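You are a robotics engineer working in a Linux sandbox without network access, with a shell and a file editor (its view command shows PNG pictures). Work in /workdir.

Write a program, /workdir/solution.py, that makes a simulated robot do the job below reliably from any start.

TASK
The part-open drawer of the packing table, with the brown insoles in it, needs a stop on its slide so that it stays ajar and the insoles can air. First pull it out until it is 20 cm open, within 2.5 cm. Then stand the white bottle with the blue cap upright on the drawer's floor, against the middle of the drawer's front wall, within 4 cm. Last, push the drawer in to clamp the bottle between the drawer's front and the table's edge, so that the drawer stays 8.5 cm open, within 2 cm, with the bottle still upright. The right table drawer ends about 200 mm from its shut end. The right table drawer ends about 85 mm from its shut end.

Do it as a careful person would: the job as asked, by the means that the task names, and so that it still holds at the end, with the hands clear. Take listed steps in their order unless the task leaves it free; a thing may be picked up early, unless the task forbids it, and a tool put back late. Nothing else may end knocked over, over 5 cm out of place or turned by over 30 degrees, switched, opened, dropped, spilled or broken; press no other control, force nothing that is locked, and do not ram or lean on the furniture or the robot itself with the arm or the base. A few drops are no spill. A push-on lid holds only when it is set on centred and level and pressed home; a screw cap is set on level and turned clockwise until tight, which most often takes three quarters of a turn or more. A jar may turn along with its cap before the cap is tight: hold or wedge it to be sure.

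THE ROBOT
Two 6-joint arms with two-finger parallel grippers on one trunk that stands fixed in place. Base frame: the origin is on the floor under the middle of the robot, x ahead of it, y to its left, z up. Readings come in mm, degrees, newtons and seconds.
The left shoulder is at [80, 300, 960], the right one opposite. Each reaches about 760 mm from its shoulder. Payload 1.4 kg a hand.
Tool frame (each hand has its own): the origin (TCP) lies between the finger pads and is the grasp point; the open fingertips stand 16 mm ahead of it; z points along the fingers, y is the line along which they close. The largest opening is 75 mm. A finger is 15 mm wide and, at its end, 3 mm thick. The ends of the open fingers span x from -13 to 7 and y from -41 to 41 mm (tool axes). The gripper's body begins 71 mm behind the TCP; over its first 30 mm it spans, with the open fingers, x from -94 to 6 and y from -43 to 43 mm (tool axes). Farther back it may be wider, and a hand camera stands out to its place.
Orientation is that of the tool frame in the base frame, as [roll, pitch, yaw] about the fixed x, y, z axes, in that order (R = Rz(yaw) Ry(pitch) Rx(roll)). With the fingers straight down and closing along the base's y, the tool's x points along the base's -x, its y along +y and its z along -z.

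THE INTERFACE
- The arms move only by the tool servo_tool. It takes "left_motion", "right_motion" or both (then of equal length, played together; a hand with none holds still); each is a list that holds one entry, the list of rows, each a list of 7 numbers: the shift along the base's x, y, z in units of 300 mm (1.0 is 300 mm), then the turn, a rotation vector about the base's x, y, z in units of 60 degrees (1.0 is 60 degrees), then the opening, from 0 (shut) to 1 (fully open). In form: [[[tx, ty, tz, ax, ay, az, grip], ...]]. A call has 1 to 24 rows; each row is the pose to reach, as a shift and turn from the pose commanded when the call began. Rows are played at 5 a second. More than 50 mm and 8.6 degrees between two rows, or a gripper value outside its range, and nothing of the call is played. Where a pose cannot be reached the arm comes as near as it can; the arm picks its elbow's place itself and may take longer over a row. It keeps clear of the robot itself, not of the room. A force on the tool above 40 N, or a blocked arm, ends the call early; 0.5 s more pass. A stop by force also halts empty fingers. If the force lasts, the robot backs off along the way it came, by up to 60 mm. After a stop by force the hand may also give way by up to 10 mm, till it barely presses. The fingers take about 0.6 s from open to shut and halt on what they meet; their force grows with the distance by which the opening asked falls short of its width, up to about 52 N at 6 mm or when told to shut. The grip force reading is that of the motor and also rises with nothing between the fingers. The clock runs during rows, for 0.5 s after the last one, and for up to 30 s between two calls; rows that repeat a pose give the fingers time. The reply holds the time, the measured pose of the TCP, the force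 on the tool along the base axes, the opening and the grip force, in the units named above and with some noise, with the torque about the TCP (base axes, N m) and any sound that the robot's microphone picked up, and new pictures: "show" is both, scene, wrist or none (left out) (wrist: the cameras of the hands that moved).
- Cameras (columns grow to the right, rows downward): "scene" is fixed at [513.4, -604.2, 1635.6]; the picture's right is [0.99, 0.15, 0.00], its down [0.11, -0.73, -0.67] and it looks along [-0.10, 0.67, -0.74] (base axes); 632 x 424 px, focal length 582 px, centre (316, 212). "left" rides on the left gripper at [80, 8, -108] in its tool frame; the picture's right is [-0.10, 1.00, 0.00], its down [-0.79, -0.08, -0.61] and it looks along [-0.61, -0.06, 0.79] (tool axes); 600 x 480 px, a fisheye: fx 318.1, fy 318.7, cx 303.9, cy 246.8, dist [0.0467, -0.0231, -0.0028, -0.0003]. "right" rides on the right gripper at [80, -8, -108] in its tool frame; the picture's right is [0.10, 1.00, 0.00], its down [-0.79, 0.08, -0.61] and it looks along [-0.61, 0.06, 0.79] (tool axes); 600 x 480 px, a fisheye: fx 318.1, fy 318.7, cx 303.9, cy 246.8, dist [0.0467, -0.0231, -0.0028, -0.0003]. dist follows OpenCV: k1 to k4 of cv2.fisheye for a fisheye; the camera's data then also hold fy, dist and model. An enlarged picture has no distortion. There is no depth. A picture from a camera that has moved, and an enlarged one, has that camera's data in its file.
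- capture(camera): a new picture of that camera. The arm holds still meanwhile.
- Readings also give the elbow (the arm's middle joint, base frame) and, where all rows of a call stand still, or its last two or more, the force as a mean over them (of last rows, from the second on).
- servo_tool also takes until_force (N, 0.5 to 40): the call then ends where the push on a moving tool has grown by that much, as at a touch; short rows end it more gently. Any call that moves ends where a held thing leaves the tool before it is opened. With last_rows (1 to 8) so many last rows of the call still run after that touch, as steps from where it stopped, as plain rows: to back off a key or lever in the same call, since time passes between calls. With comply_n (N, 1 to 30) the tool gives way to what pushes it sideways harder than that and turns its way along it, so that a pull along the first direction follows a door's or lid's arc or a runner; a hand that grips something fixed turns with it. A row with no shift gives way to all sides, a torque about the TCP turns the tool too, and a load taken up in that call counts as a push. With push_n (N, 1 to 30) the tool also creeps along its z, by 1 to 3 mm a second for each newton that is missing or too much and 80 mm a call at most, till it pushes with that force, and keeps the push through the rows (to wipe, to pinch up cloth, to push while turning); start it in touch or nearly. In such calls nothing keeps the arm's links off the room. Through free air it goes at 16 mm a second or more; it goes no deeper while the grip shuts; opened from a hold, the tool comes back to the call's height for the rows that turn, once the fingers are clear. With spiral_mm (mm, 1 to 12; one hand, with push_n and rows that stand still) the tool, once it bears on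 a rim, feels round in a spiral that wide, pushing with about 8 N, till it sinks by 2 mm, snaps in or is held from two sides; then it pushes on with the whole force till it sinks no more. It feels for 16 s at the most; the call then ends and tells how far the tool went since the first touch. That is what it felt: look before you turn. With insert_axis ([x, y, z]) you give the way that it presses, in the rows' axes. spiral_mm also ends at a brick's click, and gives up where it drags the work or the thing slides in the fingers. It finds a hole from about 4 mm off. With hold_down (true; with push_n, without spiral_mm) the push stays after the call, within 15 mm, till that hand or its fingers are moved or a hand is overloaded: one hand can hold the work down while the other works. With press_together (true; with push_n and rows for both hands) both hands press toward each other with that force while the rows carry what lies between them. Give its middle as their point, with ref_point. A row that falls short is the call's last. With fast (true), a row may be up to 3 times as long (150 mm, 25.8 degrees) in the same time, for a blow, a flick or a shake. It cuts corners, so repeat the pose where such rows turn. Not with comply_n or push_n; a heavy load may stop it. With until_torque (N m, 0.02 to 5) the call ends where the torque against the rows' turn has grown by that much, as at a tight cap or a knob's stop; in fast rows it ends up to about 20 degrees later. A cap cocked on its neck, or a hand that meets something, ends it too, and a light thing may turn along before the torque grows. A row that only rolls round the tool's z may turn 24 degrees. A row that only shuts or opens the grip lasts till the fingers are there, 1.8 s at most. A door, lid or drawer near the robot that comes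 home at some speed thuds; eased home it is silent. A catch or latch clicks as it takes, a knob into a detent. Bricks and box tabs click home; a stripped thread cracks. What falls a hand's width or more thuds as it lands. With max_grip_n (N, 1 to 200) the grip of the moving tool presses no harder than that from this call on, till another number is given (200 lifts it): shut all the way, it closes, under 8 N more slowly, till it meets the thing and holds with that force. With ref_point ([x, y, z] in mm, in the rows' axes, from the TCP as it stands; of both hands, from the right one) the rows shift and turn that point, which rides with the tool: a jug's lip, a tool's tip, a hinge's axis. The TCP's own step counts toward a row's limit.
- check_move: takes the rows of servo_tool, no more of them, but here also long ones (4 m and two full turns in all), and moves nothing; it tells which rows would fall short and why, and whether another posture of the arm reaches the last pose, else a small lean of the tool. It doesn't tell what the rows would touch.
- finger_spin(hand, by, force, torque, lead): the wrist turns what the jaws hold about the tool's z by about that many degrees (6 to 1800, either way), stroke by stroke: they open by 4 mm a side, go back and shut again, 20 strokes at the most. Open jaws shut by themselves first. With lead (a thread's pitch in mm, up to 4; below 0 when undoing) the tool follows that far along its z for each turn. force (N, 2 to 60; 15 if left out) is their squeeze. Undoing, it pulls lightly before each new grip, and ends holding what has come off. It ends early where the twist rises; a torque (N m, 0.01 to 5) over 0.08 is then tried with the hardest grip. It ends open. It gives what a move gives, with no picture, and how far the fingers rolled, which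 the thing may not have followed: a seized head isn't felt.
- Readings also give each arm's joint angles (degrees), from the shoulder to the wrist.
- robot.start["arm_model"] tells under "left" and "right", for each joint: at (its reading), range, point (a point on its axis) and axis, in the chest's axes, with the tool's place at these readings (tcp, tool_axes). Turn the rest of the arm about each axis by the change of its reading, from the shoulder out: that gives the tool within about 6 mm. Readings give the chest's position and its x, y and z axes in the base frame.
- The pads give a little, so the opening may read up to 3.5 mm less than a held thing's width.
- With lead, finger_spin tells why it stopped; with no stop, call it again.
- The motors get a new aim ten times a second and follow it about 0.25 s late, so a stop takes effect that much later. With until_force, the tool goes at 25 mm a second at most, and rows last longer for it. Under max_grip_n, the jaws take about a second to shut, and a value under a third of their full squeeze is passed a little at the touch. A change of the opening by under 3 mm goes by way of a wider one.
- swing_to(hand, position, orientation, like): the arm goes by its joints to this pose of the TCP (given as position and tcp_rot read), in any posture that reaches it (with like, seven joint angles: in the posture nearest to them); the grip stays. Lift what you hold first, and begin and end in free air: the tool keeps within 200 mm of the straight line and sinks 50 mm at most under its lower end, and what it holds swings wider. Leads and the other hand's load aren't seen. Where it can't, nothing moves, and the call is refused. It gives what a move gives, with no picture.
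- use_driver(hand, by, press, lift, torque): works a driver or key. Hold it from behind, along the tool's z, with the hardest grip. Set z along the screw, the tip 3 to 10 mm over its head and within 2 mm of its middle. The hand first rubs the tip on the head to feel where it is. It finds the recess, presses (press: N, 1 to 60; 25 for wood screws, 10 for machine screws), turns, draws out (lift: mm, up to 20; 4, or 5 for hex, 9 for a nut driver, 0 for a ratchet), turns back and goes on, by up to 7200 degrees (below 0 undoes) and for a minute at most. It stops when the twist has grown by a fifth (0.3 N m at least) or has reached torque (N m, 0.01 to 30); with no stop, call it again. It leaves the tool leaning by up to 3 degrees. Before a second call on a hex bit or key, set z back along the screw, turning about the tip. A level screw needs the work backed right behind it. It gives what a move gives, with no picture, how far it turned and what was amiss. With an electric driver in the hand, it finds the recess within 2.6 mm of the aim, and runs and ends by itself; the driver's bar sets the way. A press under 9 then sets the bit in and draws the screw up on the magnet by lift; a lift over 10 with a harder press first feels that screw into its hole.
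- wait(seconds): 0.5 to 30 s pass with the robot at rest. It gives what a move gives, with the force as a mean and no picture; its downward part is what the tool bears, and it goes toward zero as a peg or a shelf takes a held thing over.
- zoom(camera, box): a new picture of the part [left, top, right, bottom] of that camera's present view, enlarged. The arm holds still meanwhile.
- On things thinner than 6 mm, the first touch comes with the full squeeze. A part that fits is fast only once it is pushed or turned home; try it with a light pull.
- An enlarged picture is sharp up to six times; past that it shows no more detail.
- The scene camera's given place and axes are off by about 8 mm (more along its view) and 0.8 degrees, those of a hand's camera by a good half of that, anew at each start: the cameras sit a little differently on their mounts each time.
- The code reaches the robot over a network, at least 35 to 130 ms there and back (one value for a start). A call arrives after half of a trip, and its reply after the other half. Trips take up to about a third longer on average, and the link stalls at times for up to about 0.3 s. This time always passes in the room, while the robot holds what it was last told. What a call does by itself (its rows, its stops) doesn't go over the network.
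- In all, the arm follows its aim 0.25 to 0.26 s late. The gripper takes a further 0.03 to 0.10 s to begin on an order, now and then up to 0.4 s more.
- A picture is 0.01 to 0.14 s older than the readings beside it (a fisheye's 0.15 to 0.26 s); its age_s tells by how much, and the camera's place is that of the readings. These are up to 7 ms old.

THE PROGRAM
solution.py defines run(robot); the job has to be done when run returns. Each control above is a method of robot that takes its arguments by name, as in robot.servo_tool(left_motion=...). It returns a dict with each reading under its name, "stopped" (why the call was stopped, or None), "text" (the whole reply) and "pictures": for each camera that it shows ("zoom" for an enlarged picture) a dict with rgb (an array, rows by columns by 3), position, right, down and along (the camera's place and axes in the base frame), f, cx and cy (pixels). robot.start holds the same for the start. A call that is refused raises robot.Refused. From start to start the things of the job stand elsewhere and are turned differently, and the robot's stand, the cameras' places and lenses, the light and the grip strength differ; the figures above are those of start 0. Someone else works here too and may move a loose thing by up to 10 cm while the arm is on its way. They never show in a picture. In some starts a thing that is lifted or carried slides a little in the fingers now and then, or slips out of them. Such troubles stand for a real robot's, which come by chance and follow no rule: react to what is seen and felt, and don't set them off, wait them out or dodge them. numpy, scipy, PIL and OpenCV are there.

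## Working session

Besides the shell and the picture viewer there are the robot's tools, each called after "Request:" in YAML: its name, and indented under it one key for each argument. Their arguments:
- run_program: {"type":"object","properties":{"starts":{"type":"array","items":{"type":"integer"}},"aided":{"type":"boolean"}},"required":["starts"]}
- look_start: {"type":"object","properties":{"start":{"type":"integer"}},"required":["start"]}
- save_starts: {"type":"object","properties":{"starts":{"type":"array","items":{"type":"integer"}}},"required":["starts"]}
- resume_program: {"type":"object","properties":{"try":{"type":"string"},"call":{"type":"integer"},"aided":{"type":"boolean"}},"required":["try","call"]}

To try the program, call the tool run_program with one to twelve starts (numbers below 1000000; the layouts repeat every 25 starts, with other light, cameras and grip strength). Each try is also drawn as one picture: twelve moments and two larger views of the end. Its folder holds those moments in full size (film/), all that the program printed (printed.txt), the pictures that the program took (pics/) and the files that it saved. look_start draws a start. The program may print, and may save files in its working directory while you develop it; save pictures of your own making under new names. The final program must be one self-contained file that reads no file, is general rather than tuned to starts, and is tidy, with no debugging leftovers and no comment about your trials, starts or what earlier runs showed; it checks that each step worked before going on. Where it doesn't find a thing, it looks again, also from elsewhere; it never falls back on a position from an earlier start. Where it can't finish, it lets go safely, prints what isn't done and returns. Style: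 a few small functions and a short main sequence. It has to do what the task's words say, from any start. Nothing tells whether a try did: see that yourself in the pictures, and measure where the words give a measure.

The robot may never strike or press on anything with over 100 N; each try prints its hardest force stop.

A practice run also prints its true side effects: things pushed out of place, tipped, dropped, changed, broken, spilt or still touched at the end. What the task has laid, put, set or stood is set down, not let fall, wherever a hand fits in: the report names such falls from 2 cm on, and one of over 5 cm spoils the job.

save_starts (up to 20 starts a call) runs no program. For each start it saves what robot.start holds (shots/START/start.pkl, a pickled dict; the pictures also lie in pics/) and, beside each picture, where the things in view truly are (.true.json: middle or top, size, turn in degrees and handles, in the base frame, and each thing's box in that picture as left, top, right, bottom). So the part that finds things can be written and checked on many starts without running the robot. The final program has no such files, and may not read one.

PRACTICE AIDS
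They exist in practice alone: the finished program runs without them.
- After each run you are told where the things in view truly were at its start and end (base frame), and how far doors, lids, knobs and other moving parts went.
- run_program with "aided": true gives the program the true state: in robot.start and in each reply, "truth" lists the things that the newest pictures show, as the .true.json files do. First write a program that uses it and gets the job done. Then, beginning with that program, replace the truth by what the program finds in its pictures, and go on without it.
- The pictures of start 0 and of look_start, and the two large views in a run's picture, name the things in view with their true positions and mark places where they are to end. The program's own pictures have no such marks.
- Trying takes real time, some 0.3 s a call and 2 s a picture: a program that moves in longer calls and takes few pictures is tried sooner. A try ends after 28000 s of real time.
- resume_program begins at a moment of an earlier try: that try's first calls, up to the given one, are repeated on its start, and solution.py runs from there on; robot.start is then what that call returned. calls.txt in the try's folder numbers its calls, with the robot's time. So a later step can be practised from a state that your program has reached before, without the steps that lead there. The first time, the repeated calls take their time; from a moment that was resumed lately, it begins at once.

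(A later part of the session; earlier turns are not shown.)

```bash
cd /workdir && cat src/a_vision.py
```

```text
"""Prop the table drawer ajar with the bottle: pull it out, stand the bottle in it, push it home.

Drawer, bottle and fingers are found by fitting their outlines to the edges in the pictures.
The arms are soft, so every move is repeated until the readings or the pictures confirm it.
A bottle that slips is looked for again and, if it has tipped over, raised by its cap.
All lengths are in mm, all angles in degrees.
"""
from functools import partial

import cv2
import numpy as np
from scipy.spatial.transform import Rotation

UP = np.array([0.0, 0.0, 1.0])
BRIGHTER, BLUER = np.array([1, 1, 1]), np.array([-1, 0, 1])

# The furniture, in drawer axes: from the foot of the front wall's middle, x into the table, z up.
FLOOR_HEIGHT = 704.0
PANEL, PANEL_HALF, PANEL_TOP, PANEL_BOTTOM = 17.0, 250.0, 98.0, -11.0
SIDE_HALF, SIDE_THICK, SIDE_TOP, DEPTH = 232.5, 3.0, 93.0, 360.0
HANDLE, HANDLE_HALF, HANDLE_RADIUS = np.array([-51.0, 0.0, 40.0]), 71.5, 5.5
TABLE_UNDER, TABLE_TOP = 103.5, 136.0
OVERHANG = 24.5  # the table's edge lies this much less than the opening from the front wall

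# The bottle: heights over its foot with their radii; for rims also the taper below and above them.
BODY = np.array([[4, 28], [106, 28], [111, 27], [136, 14.5]])
CAP = np.array([[145, 16], [161, 16]])
RIMS = [(2, 27, 50, 0), (84, 28, 0, 0), (93.4, 28, 0, 0), (109, 27.7, 0, -0.5), (140, 16, 0, 0), (161, 16, 0, -50)]
RADIUS, CAP_HEIGHT = 28.0, 153.0

# The share of any outline that meets edges by chance, and how much more it takes to count as seen.
CHANCE = 0.15
DRAWER_SUPPORT, FIT_SUPPORT, SEARCH_SUPPORT, CLEAR_SUPPORT = 0.22, 0.17, 0.24, 0.32

# A finger's silhouette as its camera sees it, in tool axes with y counted from the pad.
FINGER = np.array([[-37, 0, -31], [-6.5, 0, 13.3], [6.1, 0, 14.1], [7.4, 2.1, 13.4], [6.9, 7.4, -13], [7.2, 23, -51]])


# Geometry

def unit(v):
    v = np.asarray(v, float)
    return v / np.maximum(np.linalg.norm(v, axis=-1, keepdims=True), 1e-9)


def angle_between(a, b):
    return np.degrees(np.arccos(np.clip((a * b).sum(-1), -1, 1)))


def turn(vector):
    """Rotation matrices for rotation vectors."""
    return Rotation.from_rotvec(vector, degrees=True).as_matrix()


def turn_between(old, new):
    """Rotation vectors that take old axes to new ones."""
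    return Rotation.from_matrix(new @ np.swapaxes(old, -1, -2)).as_rotvec(degrees=True)


def upon(axis):
    """The shortest turn that lays the upward direction along axis."""
    return turn(unit(np.cross(UP, axis)) * angle_between(UP, axis))


def spin(points, matrices):
    return points @ np.swapaxes(matrices, -1, -2)


def box_distance(points, boxes):
    """Distance from each point to the nearest of the boxes, negative inside one."""
    out = np.maximum(boxes[:, 0] - points[..., None, :], points[..., None, :] - boxes[:, 1])
    return (np.linalg.norm(np.maximum(out, 0), axis=-1) + np.minimum(out.max(-1), 0)).min(-1)


def strokes(lines, spacing):
    """Points along lines (from, to, mark), with their directions and marks."""
    points, along, marks = [], [], []
    for start, end, mark in lines:
        way = np.subtract(end, start)
        count = max(3, int(np.linalg.norm(way) / spacing))
        points += [start + way * (i + 0.5) / count for i in range(count)]
        along += [unit(way)] * count
        marks += [mark] * count
    return np.array(points), np.array(along), np.array(marks)


# Fitting outlines to pictures

class View:
    """A picture with its camera, whose direction may be off by a turn of about slack round the pivot."""

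    def __init__(self, picture):
        self.rgb = picture["rgb"]
        self.colour = cv2.GaussianBlur(np.log(self.rgb.astype(np.float32) + 20), (0, 0), 0.8)
        grey = self.colour.mean(-1, keepdims=True)
        self.image = grey + 3 * (self.colour - grey)
        self.place = np.array(picture["position"], float)
        self.axes = Rotation.from_matrix(np.transpose([picture[k] for k in ("right", "down", "along")])).as_matrix()
        self.focal = np.array([picture["f"], picture.get("fy", picture["f"])])
        self.centre = np.array([picture["cx"], picture["cy"]])
        self.lens = np.r_[picture["dist"][::-1], 1] if picture.get("model") == "fisheye" else None
        self.pivot, self.slack = self.place, 0.6
        self.free = np.zeros(self.rgb.shape[:2], np.float32)
        self.free[4:-4, 4:-4] = 1

    def project(self, points):
        p = (points - self.place) @ self.axes
        if self.lens is None:
            return p[..., :2] / np.maximum(p[..., 2:], 1) * self.focal + self.centre
        angle = np.minimum(np.arctan2(np.linalg.norm(p[..., :2], axis=-1), p[..., 2]), 1.5)[..., None]
        return unit(p[..., :2]) * angle * np.polyval(self.lens, angle ** 2) * self.focal + self.centre

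    def ray(self, pixel):
        m = (np.asarray(pixel) - self.centre) / self.focal
        if self.lens is None:
            return self.axes @ unit([*m, 1])
        angle = np.linalg.norm(m)
        for _ in range(6):
            angle = np.linalg.norm(m) / np.polyval(self.lens, angle ** 2)
        return self.axes @ [*(unit(m) * np.sin(angle)), np.cos(angle)]

    def correct(self, rotation):
        self.place, self.axes = self.pivot + turn(rotation) @ (self.place - self.pivot), turn(rotation) @ self.axes

    def hide(self, corners):
        """Disregard the part of the picture that a convex body with these corners covers."""
        cv2.fillConvexPoly(self.free, cv2.convexHull(self.project(corners).astype(np.int32)), 0)


def sample(image, pixels):
    maps = pixels.reshape(-1, pixels.shape[-2], 2).astype(np.float32)
    return cv2.remap(image, maps, None, cv2.INTER_LINEAR).reshape(pixels.shape[:-1] + image.shape[2:])


def trace(view, outline, poses):
    """Pixels, normals, weights and tints of an outline in each pose.

    An outline gives points, their directions along the edge, which of them show, and as tints the
    change of colour that is to be expected across the edge, if any.
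    """
    points, along, shown, tints = outline(view, np.atleast_2d(poses))
    pixels = view.project(points)
    tangent = unit(view.project(points + along) - pixels)
    broadside = np.linalg.norm(np.cross(along, unit(points - view.place)), axis=-1)
    return pixels, tangent[..., ::-1] * [1, -1], shown * broadside * sample(view.free, pixels), tints


def support(view, outline, poses, blur=1.0):
    """For each pose, how much better than by chance the outline lies on like-directed edges of the picture."""
    smooth = cv2.GaussianBlur(view.image, (0, 0), blur)
    slopes = [cv2.Sobel(smooth, -1, *order) * blur / 8 for order in ((1, 0), (0, 1))]
    scores = []
    for batch in np.array_split(np.atleast_2d(poses), 1 + len(np.atleast_2d(poses)) // 1000):
        pixels, normal, shown, tints = trace(view, outline, batch)
        gx, gy = (sample(slope, pixels) for slope in slopes)
        across = gx * normal[..., :1] + gy * normal[..., 1:]
        total = np.sqrt((gx ** 2 + gy ** 2).sum(-1))
        match = (np.linalg.norm(across, axis=-1) / (total + 1e-6)) ** 8 * total / (total + 0.02)
        match *= (across * tints).sum(-1) >= 0
        scores.append(((match - CHANCE) * shown).mean(-1) / np.sqrt(shown.mean(-1) + 1e-6))
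    return np.concatenate(scores)


def edge_offsets(view, pixels, normal, tints, reach):
    """How far along its normal each pixel finds an edge, and how distinct that edge is."""
    steps = np.arange(-reach - 1.5, reach + 1.6, 0.5)
    profile = sample(view.image, pixels[:, None] + steps[:, None] * normal[:, None])
    change = profile[:, 4:] - profile[:, :-4]
    size = np.linalg.norm(change, axis=-1) * ((change * tints[:, None]).sum(-1) >= 0)
    left, middle, right, steps = size[:, :-2], size[:, 1:-1], size[:, 2:], steps[3:-3]
    merit = (middle >= left) * (middle > right) * middle / (middle + 0.15)
    pick = np.arange(len(pixels)), np.argmax(merit * np.exp(-0.7 * (steps / reach) ** 2), axis=1)
    fraction = (right - left)[pick] / np.maximum((2 * middle - left - right)[pick], 1e-6)
    return steps[pick[1]] + 0.25 * np.clip(fraction, -1, 1), merit[pick]


def refine(view, outline, pose, guess, spread):
    """Pull an outline onto the nearby edges; the guess and its spread hold what these leave open."""
    for reach in (8, 6, 4, 3, 2, 2):
        pixels, normal, shown, tints = trace(view, outline, np.vstack([pose, pose + 0.01 * np.diag(spread)]))
        offsets, merit = edge_offsets(view, pixels[0], normal[0], tints, reach)
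        slopes = 100 * ((pixels[1:] - pixels[0]) * normal[0]).sum(-1)
        step = np.zeros(len(pose))
        for scale in (reach / 2, reach / 3, reach / 4):
            weighted = slopes * 0.3 * merit * shown[0] / (1 + ((offsets - step @ slopes) / scale) ** 2)
            pull = weighted @ offsets + (guess - pose) / spread
            step = np.linalg.solve(weighted @ slopes.T + np.eye(len(pose)), pull)
        pose = pose + step * spread
    return pose


def scatter(poses, spread, count):
    poses = np.atleast_2d(poses)
    noise = np.random.default_rng(0).normal(size=(count, *poses.shape))
    return np.vstack([poses, *(poses + spread * noise)])


def best_fit(view, outline, trials, spread, guess=None):
    """Shake and refine the most promising trial poses. Gives the best pose and its support."""
    for blur, shake in ((4, 0.4), (2.5, 0.2)):
        trials = scatter(trials[np.argsort(-support(view, outline, trials, blur))[:40]], shake * spread, 30)
    trials = trials[np.argsort(-support(view, outline, trials, 2))[:100:10]]
    fits = np.array([refine(view, outline, trial, trial if guess is None else guess, spread) for trial in trials])
    scores = support(view, outline, fits)
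    return fits[np.argmax(scores)], scores.max()


def fit_near(view, outline, guess, spread):
    return best_fit(view, outline, scatter(guess, spread, 3000), spread, guess)


# The drawer

class Drawer:
    """Where the drawer is and how far it is open."""

    def __init__(self, pose):
        self.pose = np.array(pose[:5], float)
        self.origin, self.opening = self.pose[:3], self.pose[4]
        self.axes = turn(UP * self.pose[3])
        self.inward, self.edge = self.axes[:, 0], self.opening - OVERHANG

    def point(self, local):
        return self.origin + spin(np.asarray(local, float), self.axes)

    def local(self, points):
        return (points - self.origin) @ self.axes

    def opened_to(self, opening):
        return Drawer([*self.point([self.opening - opening, 0, 0]), self.pose[3], opening])

    def boxes(self):
        """Floor, front panel, side walls and table top as pairs of corners in drawer axes."""
        inner = SIDE_HALF - SIDE_THICK
        return np.array([[[0, -inner, -50], [DEPTH, inner, 0]],
                         [[-PANEL, -PANEL_HALF, PANEL_BOTTOM], [0, PANEL_HALF, PANEL_TOP]],
                         [[0, -SIDE_HALF, -5], [DEPTH, -inner, SIDE_TOP]],
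                         [[0, inner, -5], [DEPTH, SIDE_HALF, SIDE_TOP]],
                         [[self.edge, -1000, TABLE_UNDER], [1000, 1000, TABLE_TOP]]])

    def in_sight(self, eye, points):
        """Which points, in drawer axes like the eye, the furniture does not cover."""
        boxes = self.boxes()[1:] + [[1], [-1]]
        crossings = (boxes - eye[..., None, None, :]) / (points - eye + 1e-6)[..., None, None, :]
        enter, leave = crossings.min(-2).max(-1), crossings.max(-2).min(-1)
        return ~((enter < leave) & (enter < 1) & (leave > 0)).any(-1)


def drawer_lines():
    """The furniture's edges, the telling ones twice. A "lit" edge is brighter on its left, seen from above."""
    rim = [(-PANEL, PANEL_HALF), (-PANEL, -PANEL_HALF), (0, -PANEL_HALF), (0, PANEL_HALF)]
    lines = [((*rim[i - 1], PANEL_TOP), (*rim[i], PANEL_TOP), "lit") for i in range(4)]
    lines += [((-PANEL, -PANEL_HALF, PANEL_BOTTOM), (-PANEL, PANEL_HALF, PANEL_BOTTOM), "plain")]
    lines += [((0, -400, z), (0, 400, z), "table") for z in (TABLE_UNDER, TABLE_TOP)]
    for s in (-1, 1):
        lines += [((-PANEL, s * PANEL_HALF, PANEL_BOTTOM), (-PANEL, s * PANEL_HALF, PANEL_TOP), "plain")] * 2
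        lines += [(*((2, s * SIDE_HALF, SIDE_TOP), (170, s * SIDE_HALF, SIDE_TOP))[::-s], "lit")] * 2
        lines += [(HANDLE + [0, s * 60, 0], HANDLE - [0, s * 60, 0], "rod")] * 2
        post = HANDLE + [10, s * HANDLE_HALF, 0], HANDLE + [32, s * HANDLE_HALF, 0]
        lines += [(*post[::-1], "rod"), (*post, "rod")]
    return strokes(lines, 18)


DRAWER_POINTS, DRAWER_ALONG, DRAWER_MARKS = drawer_lines()


def drawer_outline(view, poses):
    """Poses: the drawer's origin, its yaw, its opening, and the turn that corrects the camera."""
    axes, fix = turn(poses[:, 3:4] * UP), turn(-poses[:, 5:])
    typical = Drawer(np.median(poses, axis=0))
    eye = typical.local(view.place)
    flank = unit(np.cross(DRAWER_ALONG, DRAWER_POINTS - eye)) * HANDLE_RADIUS * (DRAWER_MARKS == "rod")[:, None]
    shift = np.outer(DRAWER_MARKS == "table", [1, 0, 0])
    shown = typical.in_sight(eye, DRAWER_POINTS + shift * typical.edge)
    local = DRAWER_POINTS + flank + shift * (poses[:, 4, None, None] - OVERHANG)
    points = view.pivot + spin(poses[:, None, :3] + spin(local, axes) - view.pivot, fix)
    return points, spin(DRAWER_ALONG, fix @ axes), shown, np.outer(DRAWER_MARKS == "lit", BRIGHTER)


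def fit_drawer(view, drawer):
    """The drawer near its last known pose, or None. Also corrects the view's direction."""
    spread = np.r_[10, 10, 8, 0.3, 6, [view.slack] * 3]
    pose, score = fit_near(view, drawer_outline, np.r_[drawer.pose, 0, 0, 0], spread)
    if score < DRAWER_SUPPORT:
        return None
    view.correct(pose[5:])
    return Drawer(pose)


def search_drawer(view):
    """The open drawer anywhere before the robot, or None."""
    grid = np.meshgrid(range(240, 720, 10), range(-300, 301, 30), FLOOR_HEIGHT, range(-15, 16, 3), 150, 0, 0, 0)
    spread = np.r_[12, 25, 6, 2.5, 25, [view.slack] * 3]
    pose, _ = best_fit(view, drawer_outline, np.reshape(grid, (8, -1)).T, spread)
    openings = pose + np.outer(np.arange(60, 340, 2) - pose[4], np.eye(8)[4])
    pose = openings[np.argmax(support(view, drawer_outline, openings, 1.5))]
    return fit_drawer(view, Drawer(pose))


# The hand cameras

def tool_pose(reply, hand):
    axes = Rotation.from_euler("xyz", reply[hand + "_tcp_rot"], degrees=True).as_matrix()
    return np.array(reply[hand + "_position"], float), axes


def finger_corners(gap):
    return [((FINGER + [0, gap / 2, 0]) * [1, side, 1])[::side] for side in (-1, 1)]


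def mount_error(reply, hand):
    """How far the hand's camera sits from its given place, in tool axes, judged by the fingers."""
    tcp, axes = tool_pose(reply, hand)
    fingers = finger_corners(reply[hand + "_finger_gap"])
    points, along, dark = strokes([(a, b, True) for f in fingers for a, b in zip(f, f[1:])], 4)

    def outline(view, errors):
        return tcp + spin(points - errors[:, None], axes), spin(along, axes), dark, np.outer(dark, BRIGHTER)

    return fit_near(View(reply["pictures"][hand]), outline, np.zeros(3), np.full(3, 4.5))[0]


def hand_view(reply, hand, error):
    """The picture of a hand's camera, put in its true place and without the gripper."""
    view = View(reply["pictures"][hand])
    tcp, axes = tool_pose(reply, hand)
    view.place, view.pivot, view.slack = view.place + axes @ error, tcp, 3.0
    body = [(x, y, z) for x, z in ((0, -66), (0, -125)) for y in (-64, -30, 0, 30, 64)]
    for part in [*finger_corners(reply[hand + "_finger_gap"]), body]:
        view.hide(tcp + spin(np.vstack([part, part * np.array([1, 1, 0]) + [0, 0, -66]]), axes))
    view.free = cv2.erode(view.free, np.ones((7, 7)))
    return view


# The bottle

def bottle_lines():
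    """Rows of height, radius, tapers below and above, and side or azimuth; which are flanks; and their tints."""
    sides = [(a, b, (b[1] - a[1]) / (b[0] - a[0])) for part in (BODY, CAP, CAP) for a, b in zip(part, part[1:])]
    points, _, tapers = strokes(sides, 5)
    flanks = [(*point, taper, taper, side) for point, taper in zip(points, tapers) for side in (-1, 1)]
    lines = np.array(flanks + [(*rim, azimuth) for rim in RIMS for azimuth in range(-170, 180, 20)])
    is_flank = np.arange(len(lines)) < len(flanks)
    on_cap, on_shoulder = lines[:, :1] > BODY[-1, 0], lines[:, :1] > BODY[1, 0] + 2
    return lines, is_flank, is_flank[:, None] * np.where(on_cap, BLUER, BRIGHTER * on_shoulder)


BOTTLE_LINES, BOTTLE_FLANKS, BOTTLE_TINTS = bottle_lines()


def bottle_outline(view, poses, drawer):
    """Poses: the middle of the cap and the direction of the axis, from the foot to the cap."""
    height, radius, below, above, azimuth = BOTTLE_LINES.T
    axis = unit(poses[:, None, 3:])
    foot = poses[:, None, :3] - CAP_HEIGHT * axis
    eye_height = ((view.place - foot) * axis).sum(-1)
    facing = view.place - foot - eye_height[..., None] * axis
    # The surface below or above a point faces the eye where the cosine of its angle exceeds these.
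    low, high = ((radius - taper * (height - eye_height)) / np.linalg.norm(facing, axis=-1) for taper in (below, above))
    angle = np.where(BOTTLE_FLANKS, azimuth * np.arccos(np.clip(low, -1, 1)), np.radians(azimuth))
    front = np.cos(angle)
    outward = unit(facing) * front[..., None] + np.cross(axis, unit(facing)) * np.sin(angle)[..., None]
    points = foot + height[:, None] * axis + radius[:, None] * outward
    along = np.where(BOTTLE_FLANKS[:, None], azimuth[:, None] * unit(axis + below[:, None] * outward),
                     np.cross(axis, outward))
    printed, rounded = above == below, np.abs(above - below) < 1
    shown = np.select([BOTTLE_FLANKS, printed, rounded],
                      [np.abs(low) < 1, front > low + 0.3, (front > low) ^ (front > high)],
                      (front > low) | (front > high))
    return points, along, shown & drawer.in_sight(drawer.local(view.place), drawer.local(points)), BOTTLE_TINTS


class Bottle:
    """Where the bottle is and how it leans, with the drawer as the same picture shows it."""

    def __init__(self, pose, drawer, score=0):
        self.cap, self.axis, self.drawer, self.score = np.array(pose[:3]), unit(pose[3:]), drawer, score
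        self.foot, self.tilt = self.cap - CAP_HEIGHT * self.axis, angle_between(self.axis, UP)


def tealness(colours):
    """How strongly these logarithmic colours are the blue-green of the cap; zero for other hues."""
    red, green, blue = np.moveaxis(colours, -1, 0)
    return (green - red) * ((green - red > 0.2) & (blue - green > -0.05) & (blue - green < 0.5 * (green - red)))


def painted(view, poses):
    """Which poses have teal where their cap is and white on their shoulder."""
    axis = unit(poses[:, None, 3:])
    facing = unit(np.cross(np.cross(axis, view.place - poses[:, None, :3]), axis))
    spots = poses[:, None, :3] + axis * [[0], [5], [-32], [-48]] + facing * [[14], [8], [22], [28]]
    colours = sample(view.colour, view.project(spots))
    cap, shoulder = colours[:, :2], colours[:, 2:]
    white = (np.ptp(shoulder, axis=-1) < 0.2) & (shoulder[..., 0] > cap[..., :1].min(1) + 0.5)
    return (tealness(cap) > 0).any(1) & white.all(1)


def fit_bottle(view, drawer, guess, spread=12, sway=0.07):
    """The bottle near this pose, or None. Spread and sway tell how unsure its place and its axis are."""
    pose, score = fit_near(view, partial(bottle_outline, drawer=drawer), guess, np.repeat([spread, sway], 3))
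    return Bottle(pose, drawer, score) if score > FIT_SUPPORT else None


def resting(drawer, poses, slack):
    """How plausibly the bottle rests in each pose: standing, lying or propped up, and clear of the walls."""
    cap, axis = drawer.local(poses[:, :3]), unit(poses[:, 3:]) @ drawer.axes
    lowest = cap[:, 2] - CAP_HEIGHT * axis[:, 2] - RADIUS * np.linalg.norm(axis[:, :2], axis=1)
    body = cap[:, None] + axis[:, None] * (np.array([[28], [65], [105], [130], [150]]) - CAP_HEIGHT)
    room = box_distance(body, drawer.boxes()[1:]) - [RADIUS, RADIUS, RADIUS, 18, 16]
    x, y = body[:, 1, 0], np.abs(body[:, 1, 1])
    on_table = (lowest > TABLE_TOP / 2) & (x > drawer.edge) & (x < drawer.edge + 400) & (y < 600)
    in_drawer = (x > 0) & (x < DEPTH) & (y < SIDE_HALF)
    unsteady = 1.5 * CAP_HEIGHT * np.minimum(np.linalg.norm(axis[:, :2], axis=1), np.abs(axis[:, 2]))
    propped = 1.5 * np.abs(room[:, 2:].min(1)) + 0.5 * slack
    faults = [lowest - TABLE_TOP * on_table, np.minimum(room.min(1), 0), np.minimum(unsteady, propped) / 1.5]
    return (on_table | in_drawer) * np.exp(-np.square(faults).sum(0) / (2 * slack) ** 2)


def search_bottle(view, drawer, slack=15):
    """The bottle, standing, leaning or lying, with its cap at one of the teal patches, or None."""
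    teal = tealness(view.colour) * view.free
    count, patches, _, centres = cv2.connectedComponentsWithStats(np.uint8(teal > 0))
    strongest = np.argsort(-np.bincount(patches.ravel(), teal.ravel()))[:min(6, count - 1)]
    caps = [view.place + far * view.ray(centres[i]) for i in strongest for far in np.geomspace(100, 1800, 130)]
    axes = [UP] + [turn(UP * yaw) @ turn([0, tilt, 0]) @ UP for tilt in range(15, 91, 15) for yaw in range(0, 360, 10)]
    trials = np.c_[np.repeat(np.reshape(caps, (-1, 3)), len(axes), 0), np.tile(axes, (len(caps), 1))]

    def outline(view, poses):
        points, along, shown, tints = bottle_outline(view, poses, drawer)
        return points, along, shown * (resting(drawer, poses, slack) * painted(view, poses))[:, None], tints

    trials = trials[resting(drawer, trials, slack) > 0.7]
    if len(trials) == 0:
        return None
    pose, score = best_fit(view, outline, trials, np.repeat([8, 0.12], 3))
    return Bottle(pose, drawer, score) if score > SEARCH_SUPPORT else None
```

```bash
cd /workdir && cat src/b_arm.py; cat mk.sh; cat dev/check.py; cat dev/s.sh
```

```text
# The arms

TRAVEL_HEIGHT = FLOOR_HEIGHT + 200
CAMERA = np.array([80.0, 0.0, -108.0])  # in tool axes


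def pointing(yaw, dip):
    """Tool axes for fingers that head along yaw and dip below the level, with the camera underneath."""
    return turn(UP * yaw) @ turn([0, 90 + dip, 0])


def gripper_points(gap):
    """Points on the fingers, the gripper's body and the camera, in tool axes."""
    sections = [(-13, 3, 16), (-25, 8, -13), (-55, 23, -51), (-70, 23, -68)]
    rings = [[(x, side * (gap / 2 + y), z) for x, y in ((7, 0), (7, thick), (back, thick), (back, 0))]
             for side in (-1, 1) for back, thick, z in sections]
    lines = [(a, b, 0) for i in (0, 1, 2, 4, 5, 6) for a, b in zip(rings[i], rings[i + 1])]
    rings = [[(7, -50, z), (7, 50, z), (-94, 50, z), (-94, -50, z)] for z in (-71, -100, -150, -200)]
    rings += [[(x, y, -108 + z) for x, y in ((65, -22), (65, 22), (98, 22), (98, -22))] for z in (-14, 14)]
    lines += [(ring[i - 1], ring[i], 0) for ring in rings for i in range(4)] + [((0, 0, -120), (80, 0, -108), 0)]
    return np.vstack([strokes(lines, 14)[0], [line[0] for line in lines]])


def clearance(drawer, tcps, axes, gap):
    """For each pose of the gripper, how far it stays from the furniture, whose thin walls are padded outside."""
    points = drawer.local(np.asarray(tcps)[..., None, :] + spin(gripper_points(gap), axes))
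    handle = HANDLE + np.array([[[-6, -HANDLE_HALF - 6, -6], [40, HANDLE_HALF + 6, 6]]])
    boxes = np.vstack([drawer.boxes(), handle])
    boxes[1, 0, 0] -= 25
    boxes[2:4, :, 1] += [[-60, 0], [0, 60]]
    return box_distance(points, boxes).min(-1)


class Arm:
    """One arm with its gripper and camera."""

    def __init__(self, robot, hand):
        self.robot, self.hand, self.side, self.opening = robot, hand, 1 if hand == "left" else -1, 1.0
        self.read(robot.start)
        self.home = self.tcp, self.axes
        self.mount = mount_error(robot.start, hand)

    def read(self, reply):
        self.reply, self.gap = reply, reply[self.hand + "_finger_gap"]
        self.tcp, self.axes = tool_pose(reply, self.hand)

    def heading(self, point):
        """The yaw at which the arm reaches for a point."""
        return np.degrees(np.arctan2(point[1] - self.home[0][1], point[0]))

    def strain(self, tcps, axes):
        """For each pose, how much too near their ends the joints come; infinite where out of reach."""
        start = self.robot.start
        model = {name: np.array(value, float) for name, value in start["arm_model"][self.hand].items()}
        chest = np.transpose(start["chest axes"])
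        tcps, axes = (tcps - np.array(start["chest position"])) @ chest, chest.T @ axes
        angles, (low, high) = np.tile(model["at"], (len(axes), 1)), model["range"].T
        for _ in range(25):
            rotation, shift, joints = np.eye(3), np.zeros(3), []
            for axis, point, angle in zip(model["axis"], model["point"], (angles - model["at"]).T):
                joints.append((rotation @ axis, rotation @ point + shift))
                rotation = rotation @ turn(np.outer(angle, axis))
                shift = joints[-1][1] - rotation @ point
            tcp = rotation @ model["tcp"] + shift
            miss = np.c_[tcps - tcp, 3 * turn_between(rotation @ model["tool_axes"].T, axes)]
            slopes = np.stack([np.c_[np.radians(np.cross(axis, tcp - point)), np.broadcast_to(3 * axis, tcp.shape)]
                               for axis, point in joints], 1)
            step = np.linalg.solve(slopes @ slopes.transpose(0, 2, 1) + 0.3 * np.eye(7), slopes @ miss[..., None])
            angles = np.clip(angles + np.clip(step[..., 0], -15, 15), low + [2, 2, 0, 18, 2, 2, 2], high)
        excess = np.maximum(low + [15, 15, 0, 55, 15, 15, 15] - angles, angles - high + [15, 15, 0, 15, 15, 15, 15])
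        return np.where(np.linalg.norm(miss, axis=1) < 2, np.maximum(excess, 0).sum(1), np.inf)

    def motion(self, steps):
        rows = [[*map(float, step / np.repeat([300, 60], 3)), self.opening] for step in steps]
        return {self.hand + "_motion": [rows]}

    def shift(self, shift, rotation=(0, 0, 0), pace=40):
        """Command a straight move, at so many mm a row. Tells whether it ran to its end."""
        rows = int(np.ceil(max(1, np.linalg.norm(shift) / pace, np.linalg.norm(rotation) / 7.5)))
        step = np.r_[shift, rotation] / rows
        for count in map(len, np.array_split(range(rows), 1 + (rows - 1) // 23)):
            steps = np.outer([*range(1, count + 1), count], step)
            self.read(self.robot.servo_tool(**self.motion(steps)))
            if self.reply["stopped"]:
                return False
        return True

    def move(self, tcp, axes=None, pace=40, within=4.0, tries=3):
        """Go to a pose, and make up for what the soft joints fall short. Tells whether it got near."""
        for _ in range(tries):
            rotation = np.zeros(3) if axes is None else turn_between(self.axes, axes)
            if not self.shift(tcp - self.tcp, rotation, pace) or np.linalg.norm(tcp - self.tcp) > 45:
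                return False
            if np.linalg.norm(tcp - self.tcp) < within:
                break
        return True

    def travel(self, tcp, axes):
        """Go to a pose by way of a height that clears the drawer and what is in it."""
        if self.tcp[2] < TRAVEL_HEIGHT - 20:
            self.move(np.r_[self.tcp[:2], TRAVEL_HEIGHT], tries=1)
        if tcp[2] < TRAVEL_HEIGHT - 20:
            self.move(np.r_[tcp[:2], TRAVEL_HEIGHT], axes, tries=1)
        self.move(tcp, axes, tries=2)

    def park(self):
        if np.linalg.norm(self.tcp - self.home[0]) > 25:
            self.travel(*self.home)

    def grip(self, opening, force=200):
        self.opening = opening
        self.read(self.robot.servo_tool(**self.motion(np.zeros((5, 6))), max_grip_n=force))

    def holds(self):
        """Whether the fingers are shut on something as wide as the cap."""
        return self.opening == 0 and 22 < self.gap < 42

    def look(self):
        pictures = self.robot.capture(camera=self.hand)["pictures"]
        return hand_view({**self.reply, "pictures": pictures}, self.hand, self.mount)
#!/bin/bash
cat src/a_vision.py src/b_arm.py src/c_job.py dev/hook.py dev/watch.py "$@" > solution.py
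_search=search_bottle
def search_bottle(view,drawer,slack=15):
    r=_search(view,drawer,slack); D,B=_true()
    if r and B and not (np.linalg.norm(r.cap-B.cap)<45 and r.axis@B.axis>.94): say('   WRONG')
    return r
#!/bin/bash
python dev/sum.py "$@" | sed 's/PLAN_GRASP //g; s/FIND_BOTTLE //; s/,y_z,-\?0.0,/,/g; s/yaw,//g; s/SLIDE(200) //; s/,dip,/d/g; s/,room,/r/g; s/,y_z,/y/g; s/ the held thing left the too/lost/; s/CLOSE_IN/CI/; s/RAISE_UPRIGHT/RAISE/; s/CARRY_IN LINE_UP/CARRY/; s/ LET_GO//; s/STANDS //' | grep -v '^ *$' | cut -c1-${W:-220} | awk -v M=${M:-12} '/=====/{n=0} {n++} n==1||(n>3&&n<=M+3)'
```

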